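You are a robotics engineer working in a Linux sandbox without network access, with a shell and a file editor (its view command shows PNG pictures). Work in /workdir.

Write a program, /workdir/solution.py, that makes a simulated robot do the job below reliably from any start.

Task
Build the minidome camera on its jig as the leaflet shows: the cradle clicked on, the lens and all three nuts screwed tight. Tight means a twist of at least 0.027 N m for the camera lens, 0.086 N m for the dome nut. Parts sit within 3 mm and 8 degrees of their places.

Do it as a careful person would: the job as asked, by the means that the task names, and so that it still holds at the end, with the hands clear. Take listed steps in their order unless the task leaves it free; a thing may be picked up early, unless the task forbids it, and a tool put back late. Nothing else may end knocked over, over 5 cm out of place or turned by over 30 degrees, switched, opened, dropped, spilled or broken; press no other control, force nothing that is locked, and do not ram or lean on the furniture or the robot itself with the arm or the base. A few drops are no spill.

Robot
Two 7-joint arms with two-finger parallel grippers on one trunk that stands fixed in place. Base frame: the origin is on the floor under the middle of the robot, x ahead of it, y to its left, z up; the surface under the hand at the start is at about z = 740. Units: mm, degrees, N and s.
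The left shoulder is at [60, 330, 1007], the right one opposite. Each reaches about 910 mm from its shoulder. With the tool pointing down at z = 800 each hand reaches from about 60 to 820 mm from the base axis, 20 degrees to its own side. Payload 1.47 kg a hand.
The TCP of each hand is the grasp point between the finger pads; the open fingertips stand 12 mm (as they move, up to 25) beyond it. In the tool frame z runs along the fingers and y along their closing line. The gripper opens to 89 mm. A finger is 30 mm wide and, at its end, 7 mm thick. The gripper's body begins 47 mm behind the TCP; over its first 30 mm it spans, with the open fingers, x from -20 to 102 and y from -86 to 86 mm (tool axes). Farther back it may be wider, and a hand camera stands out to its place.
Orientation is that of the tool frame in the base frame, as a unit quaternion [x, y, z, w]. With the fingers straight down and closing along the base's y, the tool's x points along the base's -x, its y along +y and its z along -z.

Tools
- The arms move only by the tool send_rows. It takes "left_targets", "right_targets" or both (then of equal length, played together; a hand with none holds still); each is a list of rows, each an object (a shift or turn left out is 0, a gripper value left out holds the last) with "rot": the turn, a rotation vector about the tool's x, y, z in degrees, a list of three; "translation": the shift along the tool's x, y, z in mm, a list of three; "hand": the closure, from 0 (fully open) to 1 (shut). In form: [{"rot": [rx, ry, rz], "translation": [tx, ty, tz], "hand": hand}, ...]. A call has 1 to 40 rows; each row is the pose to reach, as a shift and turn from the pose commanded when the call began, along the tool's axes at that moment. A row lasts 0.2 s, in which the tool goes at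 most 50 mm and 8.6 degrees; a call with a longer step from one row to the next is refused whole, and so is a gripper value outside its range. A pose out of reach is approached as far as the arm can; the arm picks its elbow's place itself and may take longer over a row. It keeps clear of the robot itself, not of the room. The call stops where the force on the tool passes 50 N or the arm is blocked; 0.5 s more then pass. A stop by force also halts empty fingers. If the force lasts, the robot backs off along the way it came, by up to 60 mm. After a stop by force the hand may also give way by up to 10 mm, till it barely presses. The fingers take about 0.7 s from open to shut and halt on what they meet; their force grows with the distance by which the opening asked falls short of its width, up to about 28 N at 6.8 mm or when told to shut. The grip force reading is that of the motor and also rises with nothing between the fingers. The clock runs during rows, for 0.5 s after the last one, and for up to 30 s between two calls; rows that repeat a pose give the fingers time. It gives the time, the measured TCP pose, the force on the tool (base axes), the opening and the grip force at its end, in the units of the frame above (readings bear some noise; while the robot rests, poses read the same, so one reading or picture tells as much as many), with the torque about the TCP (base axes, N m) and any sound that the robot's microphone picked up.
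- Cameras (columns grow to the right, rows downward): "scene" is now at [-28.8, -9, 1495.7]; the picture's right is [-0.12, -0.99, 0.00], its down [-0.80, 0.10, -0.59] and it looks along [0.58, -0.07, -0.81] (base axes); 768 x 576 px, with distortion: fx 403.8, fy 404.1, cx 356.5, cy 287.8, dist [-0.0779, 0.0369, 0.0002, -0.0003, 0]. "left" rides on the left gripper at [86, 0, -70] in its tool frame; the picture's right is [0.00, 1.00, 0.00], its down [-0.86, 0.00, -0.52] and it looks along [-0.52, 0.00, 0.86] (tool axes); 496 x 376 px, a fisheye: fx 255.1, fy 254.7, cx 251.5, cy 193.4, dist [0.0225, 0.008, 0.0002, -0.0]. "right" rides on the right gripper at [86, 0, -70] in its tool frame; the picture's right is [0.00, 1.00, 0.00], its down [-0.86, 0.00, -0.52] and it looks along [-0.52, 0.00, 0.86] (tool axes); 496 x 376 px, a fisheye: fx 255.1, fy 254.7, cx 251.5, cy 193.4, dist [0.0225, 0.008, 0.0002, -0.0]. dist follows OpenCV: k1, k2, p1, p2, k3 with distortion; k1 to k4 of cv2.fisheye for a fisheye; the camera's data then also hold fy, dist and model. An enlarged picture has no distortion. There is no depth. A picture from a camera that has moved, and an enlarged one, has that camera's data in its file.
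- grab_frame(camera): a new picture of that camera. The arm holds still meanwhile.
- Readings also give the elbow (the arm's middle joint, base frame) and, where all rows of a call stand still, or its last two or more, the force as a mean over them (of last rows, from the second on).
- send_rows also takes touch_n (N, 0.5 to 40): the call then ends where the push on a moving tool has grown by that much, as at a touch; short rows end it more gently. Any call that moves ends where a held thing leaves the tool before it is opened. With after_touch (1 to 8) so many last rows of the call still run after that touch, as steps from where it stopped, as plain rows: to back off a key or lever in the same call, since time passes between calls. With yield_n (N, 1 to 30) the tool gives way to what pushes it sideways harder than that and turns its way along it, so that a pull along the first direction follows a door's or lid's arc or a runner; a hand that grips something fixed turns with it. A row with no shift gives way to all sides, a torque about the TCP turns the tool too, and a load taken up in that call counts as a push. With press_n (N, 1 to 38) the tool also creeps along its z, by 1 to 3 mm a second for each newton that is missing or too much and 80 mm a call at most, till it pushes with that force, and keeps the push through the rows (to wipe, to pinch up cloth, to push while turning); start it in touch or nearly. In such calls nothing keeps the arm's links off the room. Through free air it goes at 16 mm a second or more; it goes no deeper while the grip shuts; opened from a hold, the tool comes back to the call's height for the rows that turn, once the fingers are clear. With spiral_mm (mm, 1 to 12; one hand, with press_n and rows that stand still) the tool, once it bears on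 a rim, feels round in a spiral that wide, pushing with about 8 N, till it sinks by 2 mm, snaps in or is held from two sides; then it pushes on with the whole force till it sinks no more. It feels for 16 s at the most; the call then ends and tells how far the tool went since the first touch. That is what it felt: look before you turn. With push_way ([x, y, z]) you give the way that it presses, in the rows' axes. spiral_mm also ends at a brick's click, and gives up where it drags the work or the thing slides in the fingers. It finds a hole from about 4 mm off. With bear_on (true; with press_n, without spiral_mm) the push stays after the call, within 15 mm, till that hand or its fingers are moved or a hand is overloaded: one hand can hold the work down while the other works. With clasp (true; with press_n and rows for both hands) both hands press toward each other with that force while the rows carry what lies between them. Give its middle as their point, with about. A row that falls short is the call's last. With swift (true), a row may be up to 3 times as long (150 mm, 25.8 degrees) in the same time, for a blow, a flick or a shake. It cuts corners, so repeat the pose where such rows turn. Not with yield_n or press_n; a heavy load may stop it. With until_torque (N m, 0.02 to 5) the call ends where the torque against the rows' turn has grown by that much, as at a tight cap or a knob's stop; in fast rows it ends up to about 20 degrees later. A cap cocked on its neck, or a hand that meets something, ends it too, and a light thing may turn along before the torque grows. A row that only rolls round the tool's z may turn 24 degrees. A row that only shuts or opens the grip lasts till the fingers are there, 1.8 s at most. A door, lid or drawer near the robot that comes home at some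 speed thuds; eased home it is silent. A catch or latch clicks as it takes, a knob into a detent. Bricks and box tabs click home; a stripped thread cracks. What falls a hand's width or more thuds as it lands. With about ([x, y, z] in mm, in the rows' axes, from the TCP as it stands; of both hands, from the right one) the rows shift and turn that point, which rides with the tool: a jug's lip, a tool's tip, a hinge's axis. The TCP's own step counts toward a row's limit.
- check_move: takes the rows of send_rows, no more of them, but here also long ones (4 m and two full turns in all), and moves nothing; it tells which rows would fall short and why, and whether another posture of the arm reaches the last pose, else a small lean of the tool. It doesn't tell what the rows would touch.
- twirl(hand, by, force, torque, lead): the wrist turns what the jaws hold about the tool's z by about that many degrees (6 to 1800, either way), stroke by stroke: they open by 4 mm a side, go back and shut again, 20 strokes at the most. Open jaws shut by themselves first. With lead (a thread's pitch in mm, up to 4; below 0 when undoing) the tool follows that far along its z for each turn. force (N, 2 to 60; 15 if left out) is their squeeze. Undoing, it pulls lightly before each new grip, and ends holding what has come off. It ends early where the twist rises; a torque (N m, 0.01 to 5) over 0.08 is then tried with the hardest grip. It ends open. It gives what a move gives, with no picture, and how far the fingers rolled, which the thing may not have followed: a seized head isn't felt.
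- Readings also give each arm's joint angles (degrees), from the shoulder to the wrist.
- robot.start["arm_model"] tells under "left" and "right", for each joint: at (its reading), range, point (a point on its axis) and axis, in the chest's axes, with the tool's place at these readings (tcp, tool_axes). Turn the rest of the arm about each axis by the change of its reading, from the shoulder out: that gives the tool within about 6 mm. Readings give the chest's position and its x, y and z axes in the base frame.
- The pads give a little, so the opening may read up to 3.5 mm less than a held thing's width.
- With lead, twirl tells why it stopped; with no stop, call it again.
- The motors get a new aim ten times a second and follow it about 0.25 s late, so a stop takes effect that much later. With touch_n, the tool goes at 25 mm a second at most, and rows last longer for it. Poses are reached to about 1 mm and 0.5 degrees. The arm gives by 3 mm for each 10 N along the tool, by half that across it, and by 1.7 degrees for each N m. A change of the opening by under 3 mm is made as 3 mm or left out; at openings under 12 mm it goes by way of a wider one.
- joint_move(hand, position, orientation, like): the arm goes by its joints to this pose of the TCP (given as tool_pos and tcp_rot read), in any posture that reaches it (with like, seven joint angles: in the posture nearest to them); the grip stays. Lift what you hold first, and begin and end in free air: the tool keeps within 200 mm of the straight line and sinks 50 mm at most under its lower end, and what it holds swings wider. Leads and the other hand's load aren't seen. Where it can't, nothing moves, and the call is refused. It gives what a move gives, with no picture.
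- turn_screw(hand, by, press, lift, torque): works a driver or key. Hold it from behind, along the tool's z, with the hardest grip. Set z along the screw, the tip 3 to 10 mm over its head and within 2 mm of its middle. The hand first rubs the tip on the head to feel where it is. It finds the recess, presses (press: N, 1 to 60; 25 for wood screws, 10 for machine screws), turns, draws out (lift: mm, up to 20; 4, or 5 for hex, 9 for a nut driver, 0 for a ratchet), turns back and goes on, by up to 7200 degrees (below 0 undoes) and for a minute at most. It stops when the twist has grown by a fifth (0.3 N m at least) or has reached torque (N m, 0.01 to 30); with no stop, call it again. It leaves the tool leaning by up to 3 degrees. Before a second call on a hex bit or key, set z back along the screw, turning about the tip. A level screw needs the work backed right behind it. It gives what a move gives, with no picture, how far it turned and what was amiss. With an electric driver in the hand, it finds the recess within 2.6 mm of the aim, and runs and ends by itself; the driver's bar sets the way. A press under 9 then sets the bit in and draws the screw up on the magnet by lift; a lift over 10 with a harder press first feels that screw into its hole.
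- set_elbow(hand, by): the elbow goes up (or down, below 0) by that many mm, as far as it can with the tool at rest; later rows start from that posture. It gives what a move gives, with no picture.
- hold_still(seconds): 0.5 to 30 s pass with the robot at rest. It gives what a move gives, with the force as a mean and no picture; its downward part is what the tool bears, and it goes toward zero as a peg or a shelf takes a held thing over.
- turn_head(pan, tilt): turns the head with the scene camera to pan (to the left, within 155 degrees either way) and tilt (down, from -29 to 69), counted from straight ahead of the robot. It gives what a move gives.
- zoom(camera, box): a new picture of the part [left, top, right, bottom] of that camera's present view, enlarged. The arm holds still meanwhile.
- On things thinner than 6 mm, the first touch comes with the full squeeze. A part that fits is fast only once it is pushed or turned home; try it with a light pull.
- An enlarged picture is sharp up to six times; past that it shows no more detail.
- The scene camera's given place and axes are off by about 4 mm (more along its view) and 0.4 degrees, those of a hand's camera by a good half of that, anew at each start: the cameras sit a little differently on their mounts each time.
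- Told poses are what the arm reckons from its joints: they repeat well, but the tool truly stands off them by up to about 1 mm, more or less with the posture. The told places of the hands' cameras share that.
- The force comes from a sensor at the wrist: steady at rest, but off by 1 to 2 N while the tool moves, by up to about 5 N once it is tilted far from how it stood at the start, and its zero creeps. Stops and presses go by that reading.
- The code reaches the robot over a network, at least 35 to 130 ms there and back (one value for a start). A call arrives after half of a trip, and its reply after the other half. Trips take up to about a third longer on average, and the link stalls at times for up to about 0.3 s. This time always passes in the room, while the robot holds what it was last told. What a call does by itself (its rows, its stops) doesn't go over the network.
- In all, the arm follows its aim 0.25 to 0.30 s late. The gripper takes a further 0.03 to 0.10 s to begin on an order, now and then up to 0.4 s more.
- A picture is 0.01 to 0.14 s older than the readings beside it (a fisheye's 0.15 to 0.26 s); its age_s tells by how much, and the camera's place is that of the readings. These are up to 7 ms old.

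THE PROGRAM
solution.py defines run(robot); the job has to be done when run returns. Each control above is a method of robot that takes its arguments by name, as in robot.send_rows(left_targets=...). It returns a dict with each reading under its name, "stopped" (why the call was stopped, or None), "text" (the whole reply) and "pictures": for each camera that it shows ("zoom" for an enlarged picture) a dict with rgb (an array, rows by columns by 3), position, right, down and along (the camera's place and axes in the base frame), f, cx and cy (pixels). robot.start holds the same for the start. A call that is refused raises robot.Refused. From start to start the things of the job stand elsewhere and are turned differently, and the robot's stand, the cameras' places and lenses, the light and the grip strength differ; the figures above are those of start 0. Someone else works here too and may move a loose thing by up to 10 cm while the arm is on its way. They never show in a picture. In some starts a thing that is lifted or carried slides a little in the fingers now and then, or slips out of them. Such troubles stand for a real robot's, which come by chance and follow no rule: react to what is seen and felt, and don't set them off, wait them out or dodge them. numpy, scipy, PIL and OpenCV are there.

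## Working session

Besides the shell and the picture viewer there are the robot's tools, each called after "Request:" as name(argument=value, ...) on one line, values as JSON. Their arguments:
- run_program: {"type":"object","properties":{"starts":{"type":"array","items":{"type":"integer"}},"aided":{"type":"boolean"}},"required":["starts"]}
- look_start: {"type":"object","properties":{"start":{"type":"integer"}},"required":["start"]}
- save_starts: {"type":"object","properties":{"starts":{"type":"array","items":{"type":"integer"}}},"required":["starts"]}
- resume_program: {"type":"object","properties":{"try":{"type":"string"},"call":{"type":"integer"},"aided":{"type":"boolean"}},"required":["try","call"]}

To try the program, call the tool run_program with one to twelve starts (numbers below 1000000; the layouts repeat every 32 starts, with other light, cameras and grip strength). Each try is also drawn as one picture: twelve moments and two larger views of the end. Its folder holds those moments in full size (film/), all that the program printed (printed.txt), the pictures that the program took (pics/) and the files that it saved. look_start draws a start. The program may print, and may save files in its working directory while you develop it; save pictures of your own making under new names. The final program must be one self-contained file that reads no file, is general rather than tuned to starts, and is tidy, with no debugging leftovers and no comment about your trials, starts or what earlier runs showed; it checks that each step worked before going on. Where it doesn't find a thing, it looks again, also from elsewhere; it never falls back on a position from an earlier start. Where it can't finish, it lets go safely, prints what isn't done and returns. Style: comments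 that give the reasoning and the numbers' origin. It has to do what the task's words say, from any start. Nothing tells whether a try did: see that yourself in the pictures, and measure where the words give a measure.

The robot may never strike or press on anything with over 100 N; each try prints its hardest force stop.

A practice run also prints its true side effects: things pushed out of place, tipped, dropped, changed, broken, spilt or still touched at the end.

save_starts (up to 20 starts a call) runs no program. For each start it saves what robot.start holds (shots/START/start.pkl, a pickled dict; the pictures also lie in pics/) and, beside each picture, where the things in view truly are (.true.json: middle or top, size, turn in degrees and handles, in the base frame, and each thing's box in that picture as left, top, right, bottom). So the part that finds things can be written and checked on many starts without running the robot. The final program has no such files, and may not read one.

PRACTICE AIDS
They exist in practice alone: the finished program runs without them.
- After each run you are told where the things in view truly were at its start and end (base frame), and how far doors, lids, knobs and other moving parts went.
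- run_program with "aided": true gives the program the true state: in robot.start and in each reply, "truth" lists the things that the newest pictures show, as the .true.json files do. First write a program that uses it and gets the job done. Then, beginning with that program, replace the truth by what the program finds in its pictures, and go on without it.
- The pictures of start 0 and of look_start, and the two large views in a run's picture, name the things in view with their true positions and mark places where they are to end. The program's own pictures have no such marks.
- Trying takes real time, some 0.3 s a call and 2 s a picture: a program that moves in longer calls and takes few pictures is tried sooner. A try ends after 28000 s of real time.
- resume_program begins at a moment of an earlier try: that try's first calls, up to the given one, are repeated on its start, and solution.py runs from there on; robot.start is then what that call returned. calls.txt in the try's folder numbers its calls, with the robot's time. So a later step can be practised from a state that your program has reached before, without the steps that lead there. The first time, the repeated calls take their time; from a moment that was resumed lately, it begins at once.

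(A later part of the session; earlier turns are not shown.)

```bash
cd /workdir; cat src/40_view.py src/45_survey.py
```

```text
# ---------------------------------------------------------------- pictures and model fitting

def camera_pose(picture):
    pose = np.eye(4)
    pose[:3] = np.column_stack([picture[key] for key in ('right', 'down', 'along', 'position')])
    pose[:3, :3] = Rotation.from_matrix(pose[:3, :3]).as_matrix()
    return pose


class View:
    """One picture with the camera that took it."""

    def __init__(self, picture):
        self.rgb = picture['rgb']
        self.pose = camera_pose(picture)
        self.focus = np.array([picture['f'], picture.get('fy', picture['f'])])
        self.centre = np.array([picture['cx'], picture['cy']])
        self.model, self.dist = picture.get('model'), picture.get('dist')
        self.size = np.array(self.rgb.shape[1::-1])
        self.smooth = cv2.GaussianBlur(self.rgb.astype(np.float32), (0, 0), 0.9)
        # Most of any picture is plain surface, so its median slope is the slope that grain alone gives.
        self.grain = float(np.median(np.linalg.norm(self.smooth[2:] - self.smooth[:-2], axis=2))) / 2
        self.silhouettes = False       # set where only the outline of black, convex shapes is to be used

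    @property
    def eye(self):
        return self.pose[:3, 3]

    def project(self, points, pose=None):
        local = carry(inverse(self.pose if pose is None else pose), np.atleast_2d(points))
        flat = local[:, :2] / np.maximum(local[:, 2:], 1e-3)
        if self.model == 'fisheye':
            off = np.hypot(*local[:, :2].T)[:, None] + 1e-9
            angle = np.arctan2(off, local[:, 2:])
            flat = local[:, :2] / off * angle * np.polyval([*self.dist[::-1], 1], angle ** 2)
        elif self.model:
            flat *= np.polyval([self.dist[4], self.dist[1], self.dist[0], 1], (flat ** 2).sum(axis=1))[:, None]
        return flat * self.focus + self.centre

    def shows(self, pixels, margin=0):
        return np.all((pixels >= margin) & (pixels <= self.size - 1 - margin), axis=1)

    def window(self, point, radius, pose=None):
        """The box of pixels round a ball, moved to lie within the picture."""
        pose = self.pose if pose is None else pose
        half = np.clip(radius / norm(point - pose[:3, 3]) * self.focus[0], self.size[1] / 12, self.size[1] / 2 - 1)
        middle = np.clip(self.project(point, pose)[0], half, self.size - 1 - half)
        return [int(round(edge)) for edge in (*middle - half, *middle + half)]

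    def scale(self, point):
        """Pixels per mm at a point."""
        return self.focus[0] / carry(inverse(self.pose), point)[2]

    def sample(self, pixels):
        """Colours at a rows x columns x 2 array of pixel positions."""
        pixels = pixels.astype(np.float32)
        return cv2.remap(self.smooth, pixels[..., 0], pixels[..., 1], cv2.INTER_LINEAR,
                         borderMode=cv2.BORDER_REPLICATE)


class Trace:
    """The visible edges of a shape in one view, each with the image edge that lies next to it."""

    def __init__(self, view, solids, pose, blockers=(), pixels_apart=5.0):
        self.view = view
        back = inverse(pose)
        spacing = pixels_apart / view.scale(pose[:3, 3])
        self.points, self.directions = visible_edges(solids, carry(back, view.eye), spacing, moved(blockers, back))
        shown = view.shows(view.project(carry(pose, self.points)), 4)
        self.points, self.directions = self.points[shown], self.directions[shown]
        self.lay(pose)
        if view.silhouettes:
            mask = np.zeros(view.size[::-1], np.uint8)
            for solid in moved(solids, pose) + list(blockers):
                cv2.fillConvexPoly(mask, cv2.convexHull(np.round(view.project(outline([solid]))).astype(np.int32)), 1)
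            sides = [np.round(self.pixels + side * self.across).astype(int) for side in (-2, 2)]
            outer = ~np.all([mask[side[:, 1], side[:, 0]] for side in sides], axis=0)
            self.points, self.directions = self.points[outer], self.directions[outer]
            self.lay(pose)

    def lay(self, pose):
        self.pixels = self.view.project(carry(pose, self.points))
        along = self.view.project(carry(pose, self.points + 0.1 * self.directions)) - self.pixels
        self.along = along / (np.linalg.norm(along, axis=1, keepdims=True) + 1e-9)
        self.across = self.along[:, ::-1] * [1, -1]

    def match(self, pose, reach):
        """Looks across each edge for a step in colour, preferring clear steps that lie near."""
        self.lay(pose)
        if not len(self.points):
            self.offset, self.weight, self.found = np.zeros(0), np.zeros(0), self.pixels
            return
        half = int(np.ceil(reach)) + 2
        offsets = np.arange(-half, half + 1)
        grid = self.pixels[:, None] + offsets[:, None] * self.across[:, None]
        strip = sum(self.view.sample(grid + side * self.along[:, None]) for side in (-1.5, 0.0, 1.5)) / 3
        slope = np.linalg.norm(strip[:, 2:] - strip[:, :-2], axis=2) / 2
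        left, middle, right = slope[:, :-2], slope[:, 1:-1], slope[:, 2:]
        peak = (middle > left) & (middle >= right) & (middle > 2.5 * self.view.grain)
        where = offsets[2:-2] + 0.5 * (right - left) / np.maximum(2 * middle - left - right, 1e-6) * peak
        clear = middle / (middle + 6 * self.view.grain) * peak
        best = np.arange(len(where)), np.argmax(clear * np.exp(-(where / reach) ** 2), axis=1)
        self.offset, self.weight = where[best], clear[best]
        self.found = self.pixels + self.offset[:, None] * self.across

    def misses(self, pose, camera=None):
        """Distances in pixels from the matched image edges to the shape's edges at another pose."""
        return ((self.view.project(carry(pose, self.points), camera) - self.found) * self.across).sum(axis=1)

    def support(self):
        """The share of the edges that lie on an image edge."""
        return float(np.mean((self.weight > 0) & (np.abs(self.offset) < 1.2))) if len(self.points) else 0.0


def adjust(traces, misses, spread, reach):
    """One robust Gauss-Newton step for misses(step), held to zero by the prior spread of each unknown."""
    spread = np.array(spread, float)
    free = np.nonzero(spread)[0]
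    miss = misses(np.zeros(len(spread)))
    slopes = np.column_stack([(misses(0.01 * np.eye(len(spread))[k]) - miss) / 0.01 for k in free])
    clear = np.concatenate([trace.weight for trace in traces])
    step = np.zeros(len(free))
    for _ in range(4):
        weight = clear / (1 + ((miss + slopes @ step) / (0.35 * reach)) ** 2) ** 2
        information = slopes.T @ (slopes * weight[:, None]) + np.diag(spread[free] ** -2.0)
        step = -np.linalg.solve(information, slopes.T @ (weight * miss))
    whole = np.zeros(len(spread))
    whole[free] = step
    return whole


def fit(view, solids, pose, spread, blockers=(), reaches=(5, 3, 2, 1.5)):
    """Draws a shape onto the image's edges. Returns its pose and the share of edges that agree."""
    for reach in reaches:
        trace = Trace(view, solids, pose, blockers)
        if len(trace.points) < 12:
            return pose, 0.0
        for _ in range(3):
            trace.match(pose, reach)
            pose = nudged(pose, adjust([trace], lambda step: trace.misses(nudged(pose, step)), spread, reach))
    trace.match(pose, reaches[-1])
    return pose, trace.support()


def search(view, solids, poses, distance, blockers=(), keep=1):
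    """Slides each pose level by up to distance, scoring the slopes across its edges. Returns the best few."""
    place = poses[0][:3, 3]
    shrink = min(1.0, 2.5 / view.scale(place))      # 2.5 px a mm is fine enough to start a fit from
    per_mm = (view.project(place + np.eye(3)[:2]) - view.project(place)).T * shrink
    half = int(distance * np.linalg.norm(per_mm, 2)) + 1
    traces = [Trace(view, solids, pose, blockers, pixels_apart=4 / shrink) for pose in poses]
    spots = [np.round((trace.pixels + 0.5) * shrink - 0.5).astype(int) for trace in traces]
    if not len(np.vstack(spots)):
        return []
    small = cv2.resize(view.smooth, None, fx=shrink, fy=shrink, interpolation=cv2.INTER_AREA)
    low, high = np.vstack(spots).min(axis=0), np.vstack(spots).max(axis=0) + 2 * half + 1
    small = cv2.copyMakeBorder(small, *[half] * 4, cv2.BORDER_REPLICATE)[low[1]:high[1], low[0]:high[0]]
    slope_x, slope_y = cv2.Sobel(small, -1, 1, 0) / 8, cv2.Sobel(small, -1, 0, 1) / 8
    layers = []
    for cosine, sine in polar(1, np.arange(12) * 15.0).T.astype(np.float32):
        across = np.linalg.norm(cosine * slope_x + sine * slope_y, axis=2)
        along = np.linalg.norm(cosine * slope_y - sine * slope_x, axis=2)
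        lined_up = np.maximum(across - 1.5 * along, 0)
        layers.append(cv2.GaussianBlur(lined_up / (lined_up + 10 * view.grain), (0, 0), 1.0))
    moves = np.stack(np.meshgrid(*[np.arange(-half, half + 1)] * 2), axis=-1) @ np.linalg.inv(per_mm).T
    allowed = np.linalg.norm(moves, axis=2) <= distance
    found = []
    for pose, trace, pixels in zip(poses, traces, spots):
        bins = np.round(np.degrees(np.arctan2(trace.across[:, 1], trace.across[:, 0])) / 15).astype(int) % 12
        score = np.zeros(allowed.shape, np.float32)
        for (column, row), k in zip(pixels - low, bins):
            score += layers[k][row:row + 2 * half + 1, column:column + 2 * half + 1]
        peaks = (score == cv2.dilate(score, np.ones((5, 5)))) & allowed
        for k in np.argsort(-score[peaks])[:keep]:
            found.append((-score[peaks][k] / max(len(bins), 12), len(found), shift(*moves[peaks][k]) @ pose))
    return [pose for _, _, pose in sorted(found)[:keep]]


def locate(view, solids, poses, distance, spread, blockers=(), keep=3):
    """Search, then fit. Returns the best pose and the share of its edges that agree with the picture."""
    fits = [fit(view, solids, pose, spread, blockers) for pose in search(view, solids, poses, distance, blockers, keep)]
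    return max(fits, key=lambda found: found[1], default=(poses[0], 0.0))


def sight(view, solids, pose, distance, blockers, turns=None):
    """Locates a shape that should stand level at the height of pose; turns are the yaws to try, unless it's round.

    A camera is surest of direction and least sure of distance. So the distance is left free in the fit, and the
    shape is then slid along the line of sight back to its known height. Returns that pose, how much higher the
    shape seemed to be, and the share of its edges that agree.
    """
    found, support = locate(view, solids, [pose @ turn(z=yaw) for yaw in turns or (0,)], distance,
                            [3, 3, 2, 0, 0, 3 if turns else 0], blockers)
    if not support:
        return pose, 0.0, 0.0
    along = carry(found, Trace(view, solids, found, blockers).points).mean(axis=0) - view.eye
    rise = found[2, 3] - pose[2, 3]
    return shift(*(-along * rise / along[2])) @ found, rise, support


# ---------------------------------------------------------------- the bench from above

TABLE = 740.0
MAP_CORNER, MAP_SIZE = np.array([270.0, -660.0]), (740, 1200)      # all that the arms can reach, 1 mm a cell
# Colours as logarithms of (brightness, red over green, blue over green), each relative to the wood around,
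# which takes out the light and the camera's cast.
COLOURS = {'wood': [(0.1, 0, 0), (-0.3, 0, 0), (-0.6, 0, 0), (0.25, -0.1, 0.02)],
           'pale': [(0.2, -0.15, 0.2), (-0.2, -0.14, 0.22)], 'slate': [(-0.7, -0.19, 0.35)],
           'black': [(-1.5, -0.1, 0.2), (-1.1, -0.08, 0.17)], 'blue': [(-0.7, -0.7, 0.95)],
           'green': [(-0.5, -0.9, -0.2)], 'red': [(-1.2, 0.65, 0.25), (-0.6, 0.5, 0.2)],
           'brass': [(-0.7, 0.2, -1.0)], 'brown': [(-0.5, 0.19, -0.06), (-1.1, 0.22, -0.05)]}
# What each part shows from above: the colours that join into its patch, and that patch's usual area in mm2.
PATCHES = {BASE: (('pale',), 6500), COVER: (('pale',), 4600), SEAL: (('blue',), 1400), BOARD: (('green',), 1100),
           INFRARED: (('red',), 1100), NUT: (('brass',), 340), CRADLE: (('slate', 'black'), 1200),
           BLOCK: (('pale', 'slate', 'black', 'blue'), 600), HOOD: (('slate', 'black'), 580),
           LENS: (('slate', 'black', 'blue'), 330)}
LEVEL = [3, 3, 0, 0, 0, 3]       # spread for fitting a thing that stands level at a known height


def disc(radius):
    return cv2.getStructuringElement(cv2.MORPH_ELLIPSE, (2 * radius + 1,) * 2)


class Survey:
    """Pictures laid side by side on the bench top (rows along x, columns along y) and sorted by colour."""

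    def __init__(self, views):
        self.views = views
        cells = np.indices(MAP_SIZE).reshape(2, -1).T + MAP_CORNER
        points = np.c_[cells, np.full(len(cells), TABLE + 6)]
        self.rgb, inset = np.zeros((*MAP_SIZE, 3), np.float32), np.zeros(MAP_SIZE)
        for view in views:
            pixels = view.project(points).reshape(*MAP_SIZE, 2)
            within = np.minimum(pixels, view.size - 1 - pixels).min(axis=2)
            self.rgb[within > inset] = view.sample(pixels)[within > inset]
            inset = np.maximum(inset, within)
        self.rgb[inset == 0] = np.median(self.rgb[inset > 0], axis=0)
        logs = np.log(self.rgb + 4)
        colour = np.dstack([logs[..., 1], logs[..., 0] - logs[..., 1], logs[..., 2] - logs[..., 1]])
        # Wood is what most of the bench shows: first take it from the whole, then from 6 cm around each cell.
        self.classes = self._sorted(colour - np.median(colour[inset > 0], axis=0))
        wood = self.mask('wood').astype(np.float32)[..., None] + 1e-3
        near = ndimage.gaussian_filter(np.dstack([colour * wood, wood])[::10, ::10], (6, 6, 0))
        self.classes = self._sorted(colour - cv2.resize(near[..., :3] / near[..., 3:], MAP_SIZE[::-1]))

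    @staticmethod
    def _sorted(colour):
        weight = np.float32([0.3, 1, 0.8])       # brightness varies most, with the slope of a face and with shade
        return np.argmin([np.min([(((colour - np.float32(one)) * weight) ** 2).sum(axis=2) for one in some], axis=0)
                          for some in COLOURS.values()], axis=0)

    def mask(self, *names):
        return np.isin(self.classes, [list(COLOURS).index(name) for name in names]).astype(np.uint8)

    def patches(self, names, area):
        """Middles of the patches of these colours with about that area; fringes under 3 mm wide are dropped."""
        mask = cv2.morphologyEx(self.mask(*names), cv2.MORPH_OPEN, disc(1))
        _, _, stats, middles = cv2.connectedComponentsWithStats(cv2.morphologyEx(mask, cv2.MORPH_CLOSE, disc(2)))
        return [middle[::-1] + MAP_CORNER for middle, size in zip(middles[1:], stats[1:, cv2.CC_STAT_AREA])
                if 0.45 < size / area < 1.9]

    def view_of(self, point):
        return max(self.views, key=lambda view: np.minimum(view.project(point), view.size - view.project(point)).min())

    def jig(self):
        """The jig's pose and how well it fits; its pegs tell which way it faces."""
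        found = [(None, 0.0)]
        for middle in self.patches(('brown',), 24000):
            place = np.r_[middle, TABLE + JIG_HEIGHT]
            poses = [upright(place, yaw) for yaw in range(0, 360, 5)]
            found.append(locate(self.view_of(place), JIG, poses, 30, LEVEL, keep=4))
        return max(found, key=lambda one: one[1])

    def wall(self, jig):
        """The y at which the bench meets the side wall: the sharpest step from dark to light right of the jig."""
        profile = np.log(np.median(self.rgb[:500, :int(jig[1, 3] - MAP_CORNER[1]) - 150, 1], axis=0) + 4)
        step = profile[6:] - profile[:-6]
        return MAP_CORNER[1] + (np.argmax(step) + 3 if step.max() > 0.1 else 0)

    def cover(self, solids, pose):
        """The cells that a shape hides, with 6 mm to spare."""
        eye, points = self.view_of(pose[:3, 3]).eye, carry(pose, outline(solids))
        cells = (eye + (points - eye) * (TABLE + 6 - eye[2]) / (points[:, 2:] - eye[2]))[:, :2] - MAP_CORNER
        mask = np.zeros(MAP_SIZE, np.uint8)
        cv2.fillConvexPoly(mask, cv2.convexHull(cells[:, ::-1].astype(np.int32)), 1)
        return cv2.dilate(mask, disc(6)) > 0

    def clutter(self, known):
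        """Cells with something on them that is not wood and not known; lone specks are dropped."""
        return cv2.morphologyEx((1 - self.mask('wood')) * ~known, cv2.MORPH_OPEN, disc(1)) > 0

    def parts(self, wanted, taken):
        """Finds the wanted kinds (one entry for each piece) outside the taken cells. Returns (kind, pose) pairs.

        Kinds whose patches look alike are told apart by their edges, the most telling shapes first. What fits
        clearly is dealt out first; a part that lies askew fits poorly and gets what is left.
        """
        wanted, taken, found = list(wanted), taken.copy(), []
        sightings = {kind: [(middle, *self._sighting(kind, middle)) for middle in self.patches(*PATCHES[kind])
                            if not taken[tuple((middle - MAP_CORNER).astype(int))]]
                     for kind in PATCHES if kind in wanted}
        for needed in (0.55, 0.25):
            for kind, seen in sightings.items():
                for middle, pose, support in sorted(seen, key=lambda one: -one[2]):
                    if kind in wanted and support > needed and not taken[tuple((middle - MAP_CORNER).astype(int))]:
                        wanted.remove(kind)
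                        found.append((kind, pose))
                        taken |= self.cover(kind.bulk, pose)
        return found

    def _sighting(self, kind, middle):
        view = self.view_of(np.r_[middle, TABLE])
        foot = TABLE + RACK_HEIGHT * (kind is SEAL)
        # A patch's middle is the middle of the part's body, seen at a slant.
        sight = np.r_[middle, TABLE + 6] - view.eye
        place = view.eye + sight * (foot + min(kind.height / 2, 10) - view.eye[2]) / sight[2]
        poses = [upright([*place[:2], foot], yaw) for yaw in np.arange(0, kind.period or 1, 7.5)]
        return locate(view, kind.solids, poses, 4 + kind.radius / 3, LEVEL, keep=3)


def wider_than(mask, width, gaps):
    """The parts of a mask that are at least this wide, once its gaps of up to twice that size are closed."""
    closed = ndimage.distance_transform_edt(ndimage.distance_transform_edt(~mask) <= gaps) > gaps
    core = ndimage.distance_transform_edt(ndimage.binary_fill_holes(closed)) > width / 2
    return ndimage.distance_transform_edt(~core) <= width / 2 + 2 if core.any() else core
```

```bash
cd /workdir; cat src/50_arm.py src/60_drive.py src/70_plan.py
```

```text
# ---------------------------------------------------------------- the arm as a model

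# Balls that cover the links: (joint that carries it, x, y, z, radius), from the shoulder with all joints at zero.
# The forearm's housing stands out 120 mm to the right of the elbow; that is what would meet the side wall.
LINK_BALLS = np.array([(3, 20, 0, 250, 58), (3, 52, 5, 293, 58), (4, 52, -65, 293, 58), (4, 20, -72, 345, 52),
                       (4, -15, -68, 390, 50), (4, -25, -20, 420, 50), (5, -25, 0, 480, 48), (5, -25, -25, 540, 44),
                       (5, -25, -45, 590, 42), (5, -25, -40, 635, 44), (6, -25, 10, 635, 50), (6, -95, 0, 630, 50),
                       (6, -101, 0, 680, 48)], float)
# The same for the gripper, in the tool frame: body, hand camera and its stalk, and the box on the far side.
HAND_BALLS = np.array([(0, 0, -150, 48), (0, 15, -110, 38), (0, -15, -110, 38), (0, 26, -72, 28), (0, 0, -72, 28),
                       (0, -26, -72, 28), (88, 0, -76, 22), (58, 0, -98, 14), (-40, 0, -84, 22), (-40, 0, -104, 22)])
JOINT_MARGIN = 6.0      # degrees kept from a joint's end; beyond it the robot would swing the elbow on its own
TURN_WEIGHT = 200.0     # mm that one radian of the tool counts for when a pose is solved


def tip_depth(opening):
    """How far the fingertips stand beyond the TCP: they ride on 52 mm links, farthest out at 20 mm opening."""
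    return 25.3 - 52.0 + np.sqrt(52.0 ** 2 - (opening / 2 - 10.0) ** 2)


def finger_balls(opening):
    """Balls over the pads, their carriers and the knuckles, in the tool frame."""
    half, tip = opening / 2, tip_depth(opening)
    one = [(x, half + 3.5, tip - 4.5, 4.5) for x in (-11, -4, 4, 11)]
    one += [(x, half + 4.5, tip - back, 7.5) for x in (-8, 8) for back in (15, 29)]
    one += [(0, half + 14, tip - 46, 15), (0, half + 28, tip - 68, 15)]
    return np.vstack([one, np.array(one) * [1, -1, 1, 1]])


class Chain:
    """Forward and inverse kinematics from the robot's own arm model."""

    def __init__(self, model, chest):
        self.at = np.array(model['at'], float)
        self.low, self.high = np.array(model['range'], float).T
        self.points = carry(chest, model['point'])
        axes = np.array(model['axis']) @ chest[:3, :3].T
        self.axes = axes / np.linalg.norm(axes, axis=1, keepdims=True)
        self.cross = np.cross(np.eye(3)[None], self.axes[:, None])
        self.cross_twice = self.cross @ self.cross
        self.tool = np.eye(4)
        self.tool[:3, :3] = Rotation.from_matrix(np.array(model['tool_axes']).T).as_matrix()
        self.tool[:3, 3] = model['tcp']
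        self.tool = chest @ self.tool
        self.shoulder = self.points[0]
        self.carrier = LINK_BALLS[:, 0].astype(int) - 1
        stretched = self.frames(np.zeros(7))
        self.balls = np.array([np.r_[carry(inverse(stretched[k]), self.shoulder + ball[1:4]), 1]
                               for k, ball in zip(self.carrier, LINK_BALLS)])
        # The two arms count their rolls in opposite senses.
        self.senses = np.sign(np.einsum('kij,kj->ki', stretched[:, :3, :3], self.axes).sum(axis=1))

    def frames(self, joints):
        angle = np.radians(joints - self.at)[:, None, None]
        frames = np.tile(np.eye(4), (7, 1, 1))
        frames[:, :3, :3] += np.sin(angle) * self.cross + (1 - np.cos(angle)) * self.cross_twice
        frames[:, :3, 3] = self.points - np.einsum('kij,kj->ki', frames[:, :3, :3], self.points)
        for k in range(1, 7):
            frames[k] = frames[k - 1] @ frames[k]
        return frames

    def pose(self, joints):
        return self.frames(joints)[-1] @ self.tool

    def _linearise(self, joints, target):
        frames = self.frames(joints)
        tool = frames[-1] @ self.tool
        axes = np.einsum('kij,kj->ki', frames[:, :3, :3], self.axes)
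        arms = tool[:3, 3] - np.einsum('kij,kj->ki', frames[:, :3, :3], self.points) - frames[:, :3, 3]
        swept = axes[:, [1, 2, 0]] * arms[:, [2, 0, 1]] - axes[:, [2, 0, 1]] * arms[:, [1, 2, 0]]
        twist = cv2.Rodrigues(target[:3, :3] @ tool[:3, :3].T)[0][:, 0]
        return np.vstack([swept.T, TURN_WEIGHT * axes.T]), np.r_[target[:3, 3] - tool[:3, 3], TURN_WEIGHT * twist]

    def solve(self, joints, target, rounds=12):
        """The nearest posture at the target, by the least joint motion as the robot does it; None if out of reach."""
        joints = np.array(joints, float)
        for _ in range(rounds):
            slopes, miss = self._linearise(joints, target)
            if norm(miss) < 0.5:
                return joints
            step = np.degrees(slopes.T @ np.linalg.solve(slopes @ slopes.T + 25 * np.eye(6), miss))
            joints += step * min(1.0, 25 / np.abs(step).max())
        return None

    def sound(self, joints):
        """Off the joints' ends, and with the elbow bent enough to move every way (it is straight at 24 degrees)."""
        return (joints is not None and joints[3] > 38
                and np.all((joints > self.low + JOINT_MARGIN) & (joints < self.high - JOINT_MARGIN)))

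    def may_reach(self, target):
        """A quick test: the wrist lies 247 mm behind the TCP and 76 mm aside, 644 mm from the shoulder at most."""
        out = carry(target, [0, 0, -247]) - self.shoulder
        along = out @ target[:3, 2]
        return np.hypot(np.sqrt(max(out @ out - along ** 2, 0)) - 76, along) < 644

    def roll(self, target):
        """About where the last joint stands at the target, with the elbow up."""
        out = target[:2, 3] - self.shoulder[:2]
        return wrapped(np.degrees(np.arctan2(out[1], out[0])) - yaw_of(target @ turn(y=180)) - 180)

    def postures(self, target):
        """Elbow-up postures at the target, with the elbow swung in steps to both sides."""
        out = target[:3, 3] - self.shoulder
        bearing = np.degrees(np.arctan2(out[1], out[0]))
        seed = self.senses * [bearing, 15, 0, 110, 0, 55, 0]
        plain = self.pose(seed)
        seed[6] = self.senses[6] * rotvec(inverse(plain) @ target)[2]
        middle = self.solve(seed, target, 40)
        if middle is None:
            return []
        found = [middle]
        for side in (1, -1):
            joints, way = middle, side * self.senses * [1, 0, -1, 0, 0, 0, 0]
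            for _ in range(8):
                free = np.linalg.svd(self._linearise(joints, target)[0])[2][-1]
                way = free * np.sign(free @ way)
                joints = self.solve(joints + 20 * way, target)
                if joints is None:
                    break
                found.append(joints)
        found = [np.r_[joints[:6], wrapped(joints[6])] for joints in found]
        return [joints for joints in found if self.sound(joints) and abs(joints[2]) < 100]

    def link_balls(self, joints):
        return np.c_[np.einsum('kij,kj->ki', self.frames(joints)[self.carrier], self.balls)[:, :3], LINK_BALLS[:, 4]]


# ---------------------------------------------------------------- driving an arm

FULLY_OPEN = 88.8
# The hand camera as it is meant to sit: at (86, 0, -70), pitched by 31.2 degrees toward the fingers.
CAMERA_MOUNT = shift(86, 0, -70) @ turn(y=-31.17) @ turn(z=90)
DOWN = turn(y=180)
DROPPED = 'left the tool'      # words of the stop that tells of a lost part


class Trouble(Exception):
    """Something went wrong that a new look and a new try may mend."""


def closure(opening):
    return {'hand': float(np.clip(1 - opening / FULLY_OPEN, 0, 1))}


def between(start, end, mm=45.0, degrees=8.0):
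    """Poses along the straight way; by default a little under the 50 mm and 8.6 degrees that a row may take."""
    step = gap(start, end)
    count = int(max(norm(step[:3]) / mm, norm(step[3:]) / degrees)) + 1
    return [nudged(start, step * k / count) for k in range(1, count + 1)]


class Arm:
    """One arm with its gripper and camera, and its latest readings."""

    def __init__(self, robot, side):
        self.robot, self.side = robot, side
        chest = shift(*robot.start['chest position'])
        chest[:3, :3] = np.array(robot.start['chest axes']).T
        self.chain = Chain(robot.start['arm_model'][side], chest)
        self.lens = View(robot.start['pictures'][side])
        self.mount = CAMERA_MOUNT
        self.level = 0.0       # how much higher the tool truly is than the arm reckons
        self.note(robot.start)
        self.aim = self.tool.copy()

    def note(self, reply):
        self.tool = raised(shift(*reply[self.side + '_tool_pos']), self.level)
        self.tool[:3, :3] = Rotation.from_quat(reply[self.side + '_tcp_rot']).as_matrix()
        self.joints = np.array(reply[self.side + '_joint angles'])
        self.force = np.array(reply[self.side + '_force'])
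        self.torque = np.array(reply[self.side + '_ft_torque'])
        self.opening = reply[self.side + '_width']
        self.heard = reply.get('heard') or ''
        return reply['stopped']

    def follow(self, poses, opening=None, rest=0, **options):
        """Plays poses as rows, then rests for some rows more. Returns why it was stopped, if it was.

        Rows count from the pose last commanded, which is kept as aim. The arm lands within some tenths of a
        millimetre of it, differently each time, so correcting by the readings would only add to the scatter.
        """
        poses = [*poses, *[poses[-1]] * rest]
        grip = {} if opening is None else closure(opening)
        while poses:
            rows = []
            for pose in poses[:40]:
                step = inverse(self.aim) @ pose
                if norm(rotvec(step)) > 170:      # near a half turn a rotation vector flips over
                    break
                rows.append({'translation': step[:3, 3].tolist(), 'rot': rotvec(step).tolist(), **grip})
            stopped = self.note(self.robot.send_rows(**{self.side + '_targets': rows}, **options))
            last, poses = poses[len(rows) - 1], poses[len(rows):]
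            if stopped and 'line' in stopped:     # at a touch the aim stays on its line, as far along as the tool got
                last = min(between(self.aim, last, mm=0.2), key=lambda pose: norm(gap(pose, self.tool)[:3]))
            elif stopped or 'press_n' in options:
                last = self.tool
            self.settle(last)
            if stopped:
                return stopped
        return None

    def settle(self, aim):
        """Takes note of the new aim, unless the arm has plainly stayed short of it."""
        self.aim = aim if norm(gap(aim, self.tool)) < 4 else self.tool.copy()

    def go(self, pose, opening=None, rest=1, mm=45.0, **options):
        return self.follow(between(self.aim, pose, mm), opening, rest, **options)

    def grip(self, *openings):
        self.note(self.robot.send_rows(**{self.side + '_targets': [closure(opening) for opening in openings]}))

    def feel(self, pose, force=4.0):
        """Goes on slowly to the pose or until the way is barred; a mere graze or a quirk of the sensor isn't that."""
        for _ in range(5):
            before = self.tool
            stopped = self.go(pose, mm=1.5, touch_n=force)
            if not stopped or DROPPED in stopped or norm(gap(before, self.tool)[:3]) < 0.7:
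                break
        return stopped

    def jump(self, joints):
        pose = self.chain.pose(joints)
        stopped = self.note(self.robot.joint_move(
            hand=self.side, position=pose[:3, 3].tolist(), like=joints.tolist(),
            orientation=Rotation.from_matrix(pose[:3, :3]).as_quat().tolist()))
        self.settle(raised(pose, self.level))
        return stopped

    def look(self, point, radius):
        """An enlarged picture of a ball. The camera's told place is rounded, so it is reckoned from the tool."""
        window = self.lens.window(point, radius, self.tool @ self.mount)
        view = View(self.robot.zoom(camera=self.side, box=window)['pictures']['zoom'])
        self.tool[:3, :3] = view.pose[:3, :3] @ self.mount[:3, :3].T
        view.pose = self.tool @ self.mount
        return view

    def calibrate(self):
        """Finds where the camera truly sits (some mm off its place) from how it sees the open fingers."""
        view = self.look(carry(self.tool, [0, 0, -3]), 62)
        view.pose, view.silhouettes, view.grain = np.eye(4), True, 3 * view.grain
        tool = inverse(CAMERA_MOUNT)
        tool, support = locate(view, fingers(FULLY_OPEN), [shift(z=z) @ tool for z in np.arange(-12, 13, 1.5)], 11,
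                               [2, 2, 2, 0, 0, 1], moved(knuckles(FULLY_OPEN), tool), keep=6)
        if support > 0.6:
            self.mount = inverse(tool)
        return support > 0.6

    def hand_solids(self):
        return moved(fingers(self.opening) + knuckles(self.opening), self.tool)


# ---------------------------------------------------------------- keeping clear

LINK_MARGIN, HAND_MARGIN, FINGER_MARGIN = 15.0, 8.0, 2.0       # mm; the link balls are true to about 5 mm


class Space:
    """What a moving arm has to keep clear of: the side wall, the bench top, fixtures and shapes.

    Fixtures come as (height, map of the distance to their footprint).
    """

    def __init__(self, wall, solids, fixtures=()):
        self.wall, self.fixtures = wall, fixtures
        self.back = np.array([solid.back for solid in solids])
        self.rounding = np.array([0.0 if solid.square else solid.profile[:, 0].max() for solid in solids])
        self.low, self.high = np.array([solid.low for solid in solids]), np.array([solid.high for solid in solids])

    def room(self, balls, table=True):
        """The free distance round each ball."""
        local = np.einsum('nij,mj->mni', self.back[:, :3, :3], balls[:, :3]) + self.back[:, :3, 3]
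        beside = np.maximum(np.abs(local[..., :2]) - self.high[:, :2] + self.rounding[:, None], 0)
        beside = np.maximum(np.hypot(beside[..., 0], beside[..., 1]) - self.rounding, 0)
        beyond = np.maximum(np.maximum(self.low[:, 2] - local[..., 2], local[..., 2] - self.high[:, 2]), 0)
        free = [np.hypot(beside, beyond).min(axis=1), balls[:, 1] - self.wall]
        if table:
            free.append(balls[:, 2] - TABLE)
        cells = balls[:, :2] - MAP_CORNER
        mapped = np.clip(cells, 0, np.array(MAP_SIZE) - 1).astype(int)
        for height, distance in self.fixtures:
            beside = distance[mapped[:, 0], mapped[:, 1]] + np.maximum(-cells[:, 0], 0)
            free.append(np.hypot(beside, np.maximum(balls[:, 2] - TABLE - height, 0)))
        return np.min(free, axis=0) - balls[:, 3]

    def body_slack(self, chain, joints):
        """How much nearer the links and the gripper's body could come to anything."""
        links, hand = chain.link_balls(joints), placed(HAND_BALLS, chain.pose(joints))
        room = self.room(np.vstack([links, hand]))
        return min(room[:len(links)].min() - LINK_MARGIN, room[len(links):].min() - HAND_MARGIN)

    def finger_slack(self, tool, opening):
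        return self.room(placed(finger_balls(opening), tool), table=False).min() - FINGER_MARGIN

    def slack(self, chain, joints, opening):
        """The same for the whole arm in free travel, where the fingers too keep well away."""
        fingertips = self.room(placed(finger_balls(opening), chain.pose(joints))).min() - LINK_MARGIN
        return min(self.body_slack(chain, joints), fingertips)

    def rehearse(self, chain, joints, poses):
        """Follows tool poses as rows would. Returns the last joints and the least slack, or None if it can't be."""
        least = np.inf
        for pose in poses:
            joints = chain.solve(joints, pose)
            if not chain.sound(joints):
                return None
            least = min(least, self.body_slack(chain, joints))
            if least < 0:
                return None
        return joints, least

    def route(self, chain, start, end, opening):
        """Postures to pass on a joint move from start to end: none if the straight way is free, else one.

        An arm that is already too near something may stay that near, but not come nearer.
        """
        floor = min(0.0, self.slack(chain, start, opening), self.slack(chain, end, opening)) - 0.3

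        def free(first, second):
            count = int(np.abs((second - first) / [3, 3, 3, 3, 6, 6, 10]).max()) + 3
            return all(self.slack(chain, first + (second - first) * share, opening) > floor
                       for share in np.r_[0.02, np.arange(1, count) / count])

        if free(start, end):
            return [end]
        chance = np.random.default_rng(0)
        for scatter in np.linspace(8, 35, 300):
            via = start + (end - start) * chance.uniform(0.1, 0.9) + scatter * chance.normal(size=7) * VIA_SCATTER
            if chain.sound(via) and self.slack(chain, via, opening) > 8 and free(start, via) and free(via, end):
                return [via, end]
        return None


VIA_SCATTER = np.array([1, 1, 1, 0.7, 0.2, 0.5, 0])      # it is the shoulder and the elbow that dodge


def placed(balls, pose):
    return np.c_[carry(pose, balls[:, :3]), balls[:, 3]]


# ---------------------------------------------------------------- ways to take and carry a part

SPARE = 7.0          # mm that each open finger stands off the part
BACK_OFF = 100.0     # from this far back along the fingers the camera has its first look


def gape(kind):
    return min(kind.width + 2 * SPARE, FULLY_OPEN)


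def grasp(kind, way, across=0.0, tilt=0.0):
    """The tool's pose in the part's frame. A tilt is about the closing line, so the pads stay flat on the part.

    The pad's lower corner has a radius of 4.3 mm and lies 11.7 mm off the middle; the more the hand tilts,
    the more that corner does the holding.
    """
    corner = 11.7 * np.clip(tilt / 25, -1, 1)
    height = kind.tip + 4.3 + (11.7 - abs(corner)) * abs(np.sin(np.radians(tilt)))
    return (shift(kind.aside, 0, height) @ turn(z=way) @ DOWN @ turn(y=tilt)
            @ shift(corner, across, 4.3 - tip_depth(kind.width)))


def carrying(space, kind, start, end):
    """Poses of a part from start to end: straight up, across as low as is safe, and straight down."""
    ring = [(*polar(kind.radius - 6, angle), 6, 6) for angle in range(0, 360, 30)]
    balls = np.array([(0, 0, 6, 6), *ring])
    for height in TABLE + np.array([35, 55, 75, 95, 115]):
        height = max(height, start[2, 3] + 20, end[2, 3])
        up, over = raised(start, height - start[2, 3]), raised(end, height - end[2, 3])
        across = between(up, over, mm=40)
        if all(space.room(placed(balls, pose)).min() > 10 for pose in between(up, over, mm=10)):
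            break
    return [*between(start, up, mm=25), *across, *between(over, end, mm=25)]


class Plan:
    """One arm takes a part with a grasp and brings it to a goal, starting in a posture at the first look.

    At the goal it has room to turn the part by swing, either way.
    """

    def __init__(self, arm, hold, goal, hover, swing, joints):
        self.arm, self.hold, self.goal, self.hover, self.swing, self.joints = arm, hold, goal, hover, swing, joints

    def slack(self, space, thing, joints):
        """The least slack of the arm from this posture on, or None if the plan can't be carried out."""
        at_part = thing.pose @ self.hold
        if space.finger_slack(at_part, gape(thing.kind)) < 0:
            return None
        way = [*carrying(space, thing.kind, thing.pose, raised(self.goal, self.hover)), self.goal]
        if self.swing:
            way += [self.goal @ turn(z=self.swing * share) for share in (0.33, 0.67, 1, 0.5, 0, -0.33, -0.67, -1)]
        outcome = space.rehearse(self.arm.chain, joints, [*between(self.arm.chain.pose(joints), at_part),
                                                          *[pose @ self.hold for pose in way]])
        return outcome and outcome[1]


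def best_plan(arm, space, thing, goals, hover, tilt, swing=0.0, suits=lambda tool: True):
    """Tries grasps, the roomiest first, with the goals that need the least turning. Returns a Plan or None."""
    kind, chain = thing.kind, arm.chain
    holds = []
    for way, across in itertools.product(kind.ways or range(0, 360, 15), kind.across):
        hold = grasp(kind, way, across, tilt)
        tool = thing.pose @ hold
        slack = space.finger_slack(tool, gape(kind))
        if slack >= 0 and chain.may_reach(tool):
            holds.append((abs(chain.roll(tool)) / 60 - min(slack, 8), len(holds), hold))
    for _, _, hold in sorted(holds):
        near = [goal for goal in goals if suits(goal @ hold) and chain.may_reach(goal @ hold)]
        near.sort(key=lambda goal: abs(chain.roll(goal @ hold) - chain.roll(thing.pose @ hold))
                  + abs(chain.roll(goal @ hold)) + norm(goal[:3, 3] - thing.pose[:3, 3]))
        look = thing.pose @ hold @ shift(z=-BACK_OFF)
        postures = [joints for joints in (chain.postures(look) if near else [])
                    if space.slack(chain, joints, FULLY_OPEN) >= 0]
        postures.sort(key=lambda joints: abs(joints[2]) / 3 - min(space.body_slack(chain, joints), 25))
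        for goal in near[:3]:
            for joints in postures[:4]:
                plan = Plan(arm, hold, goal, hover, swing, joints)
                if plan.slack(space, thing, joints) is not None:
                    return plan
    return None
```

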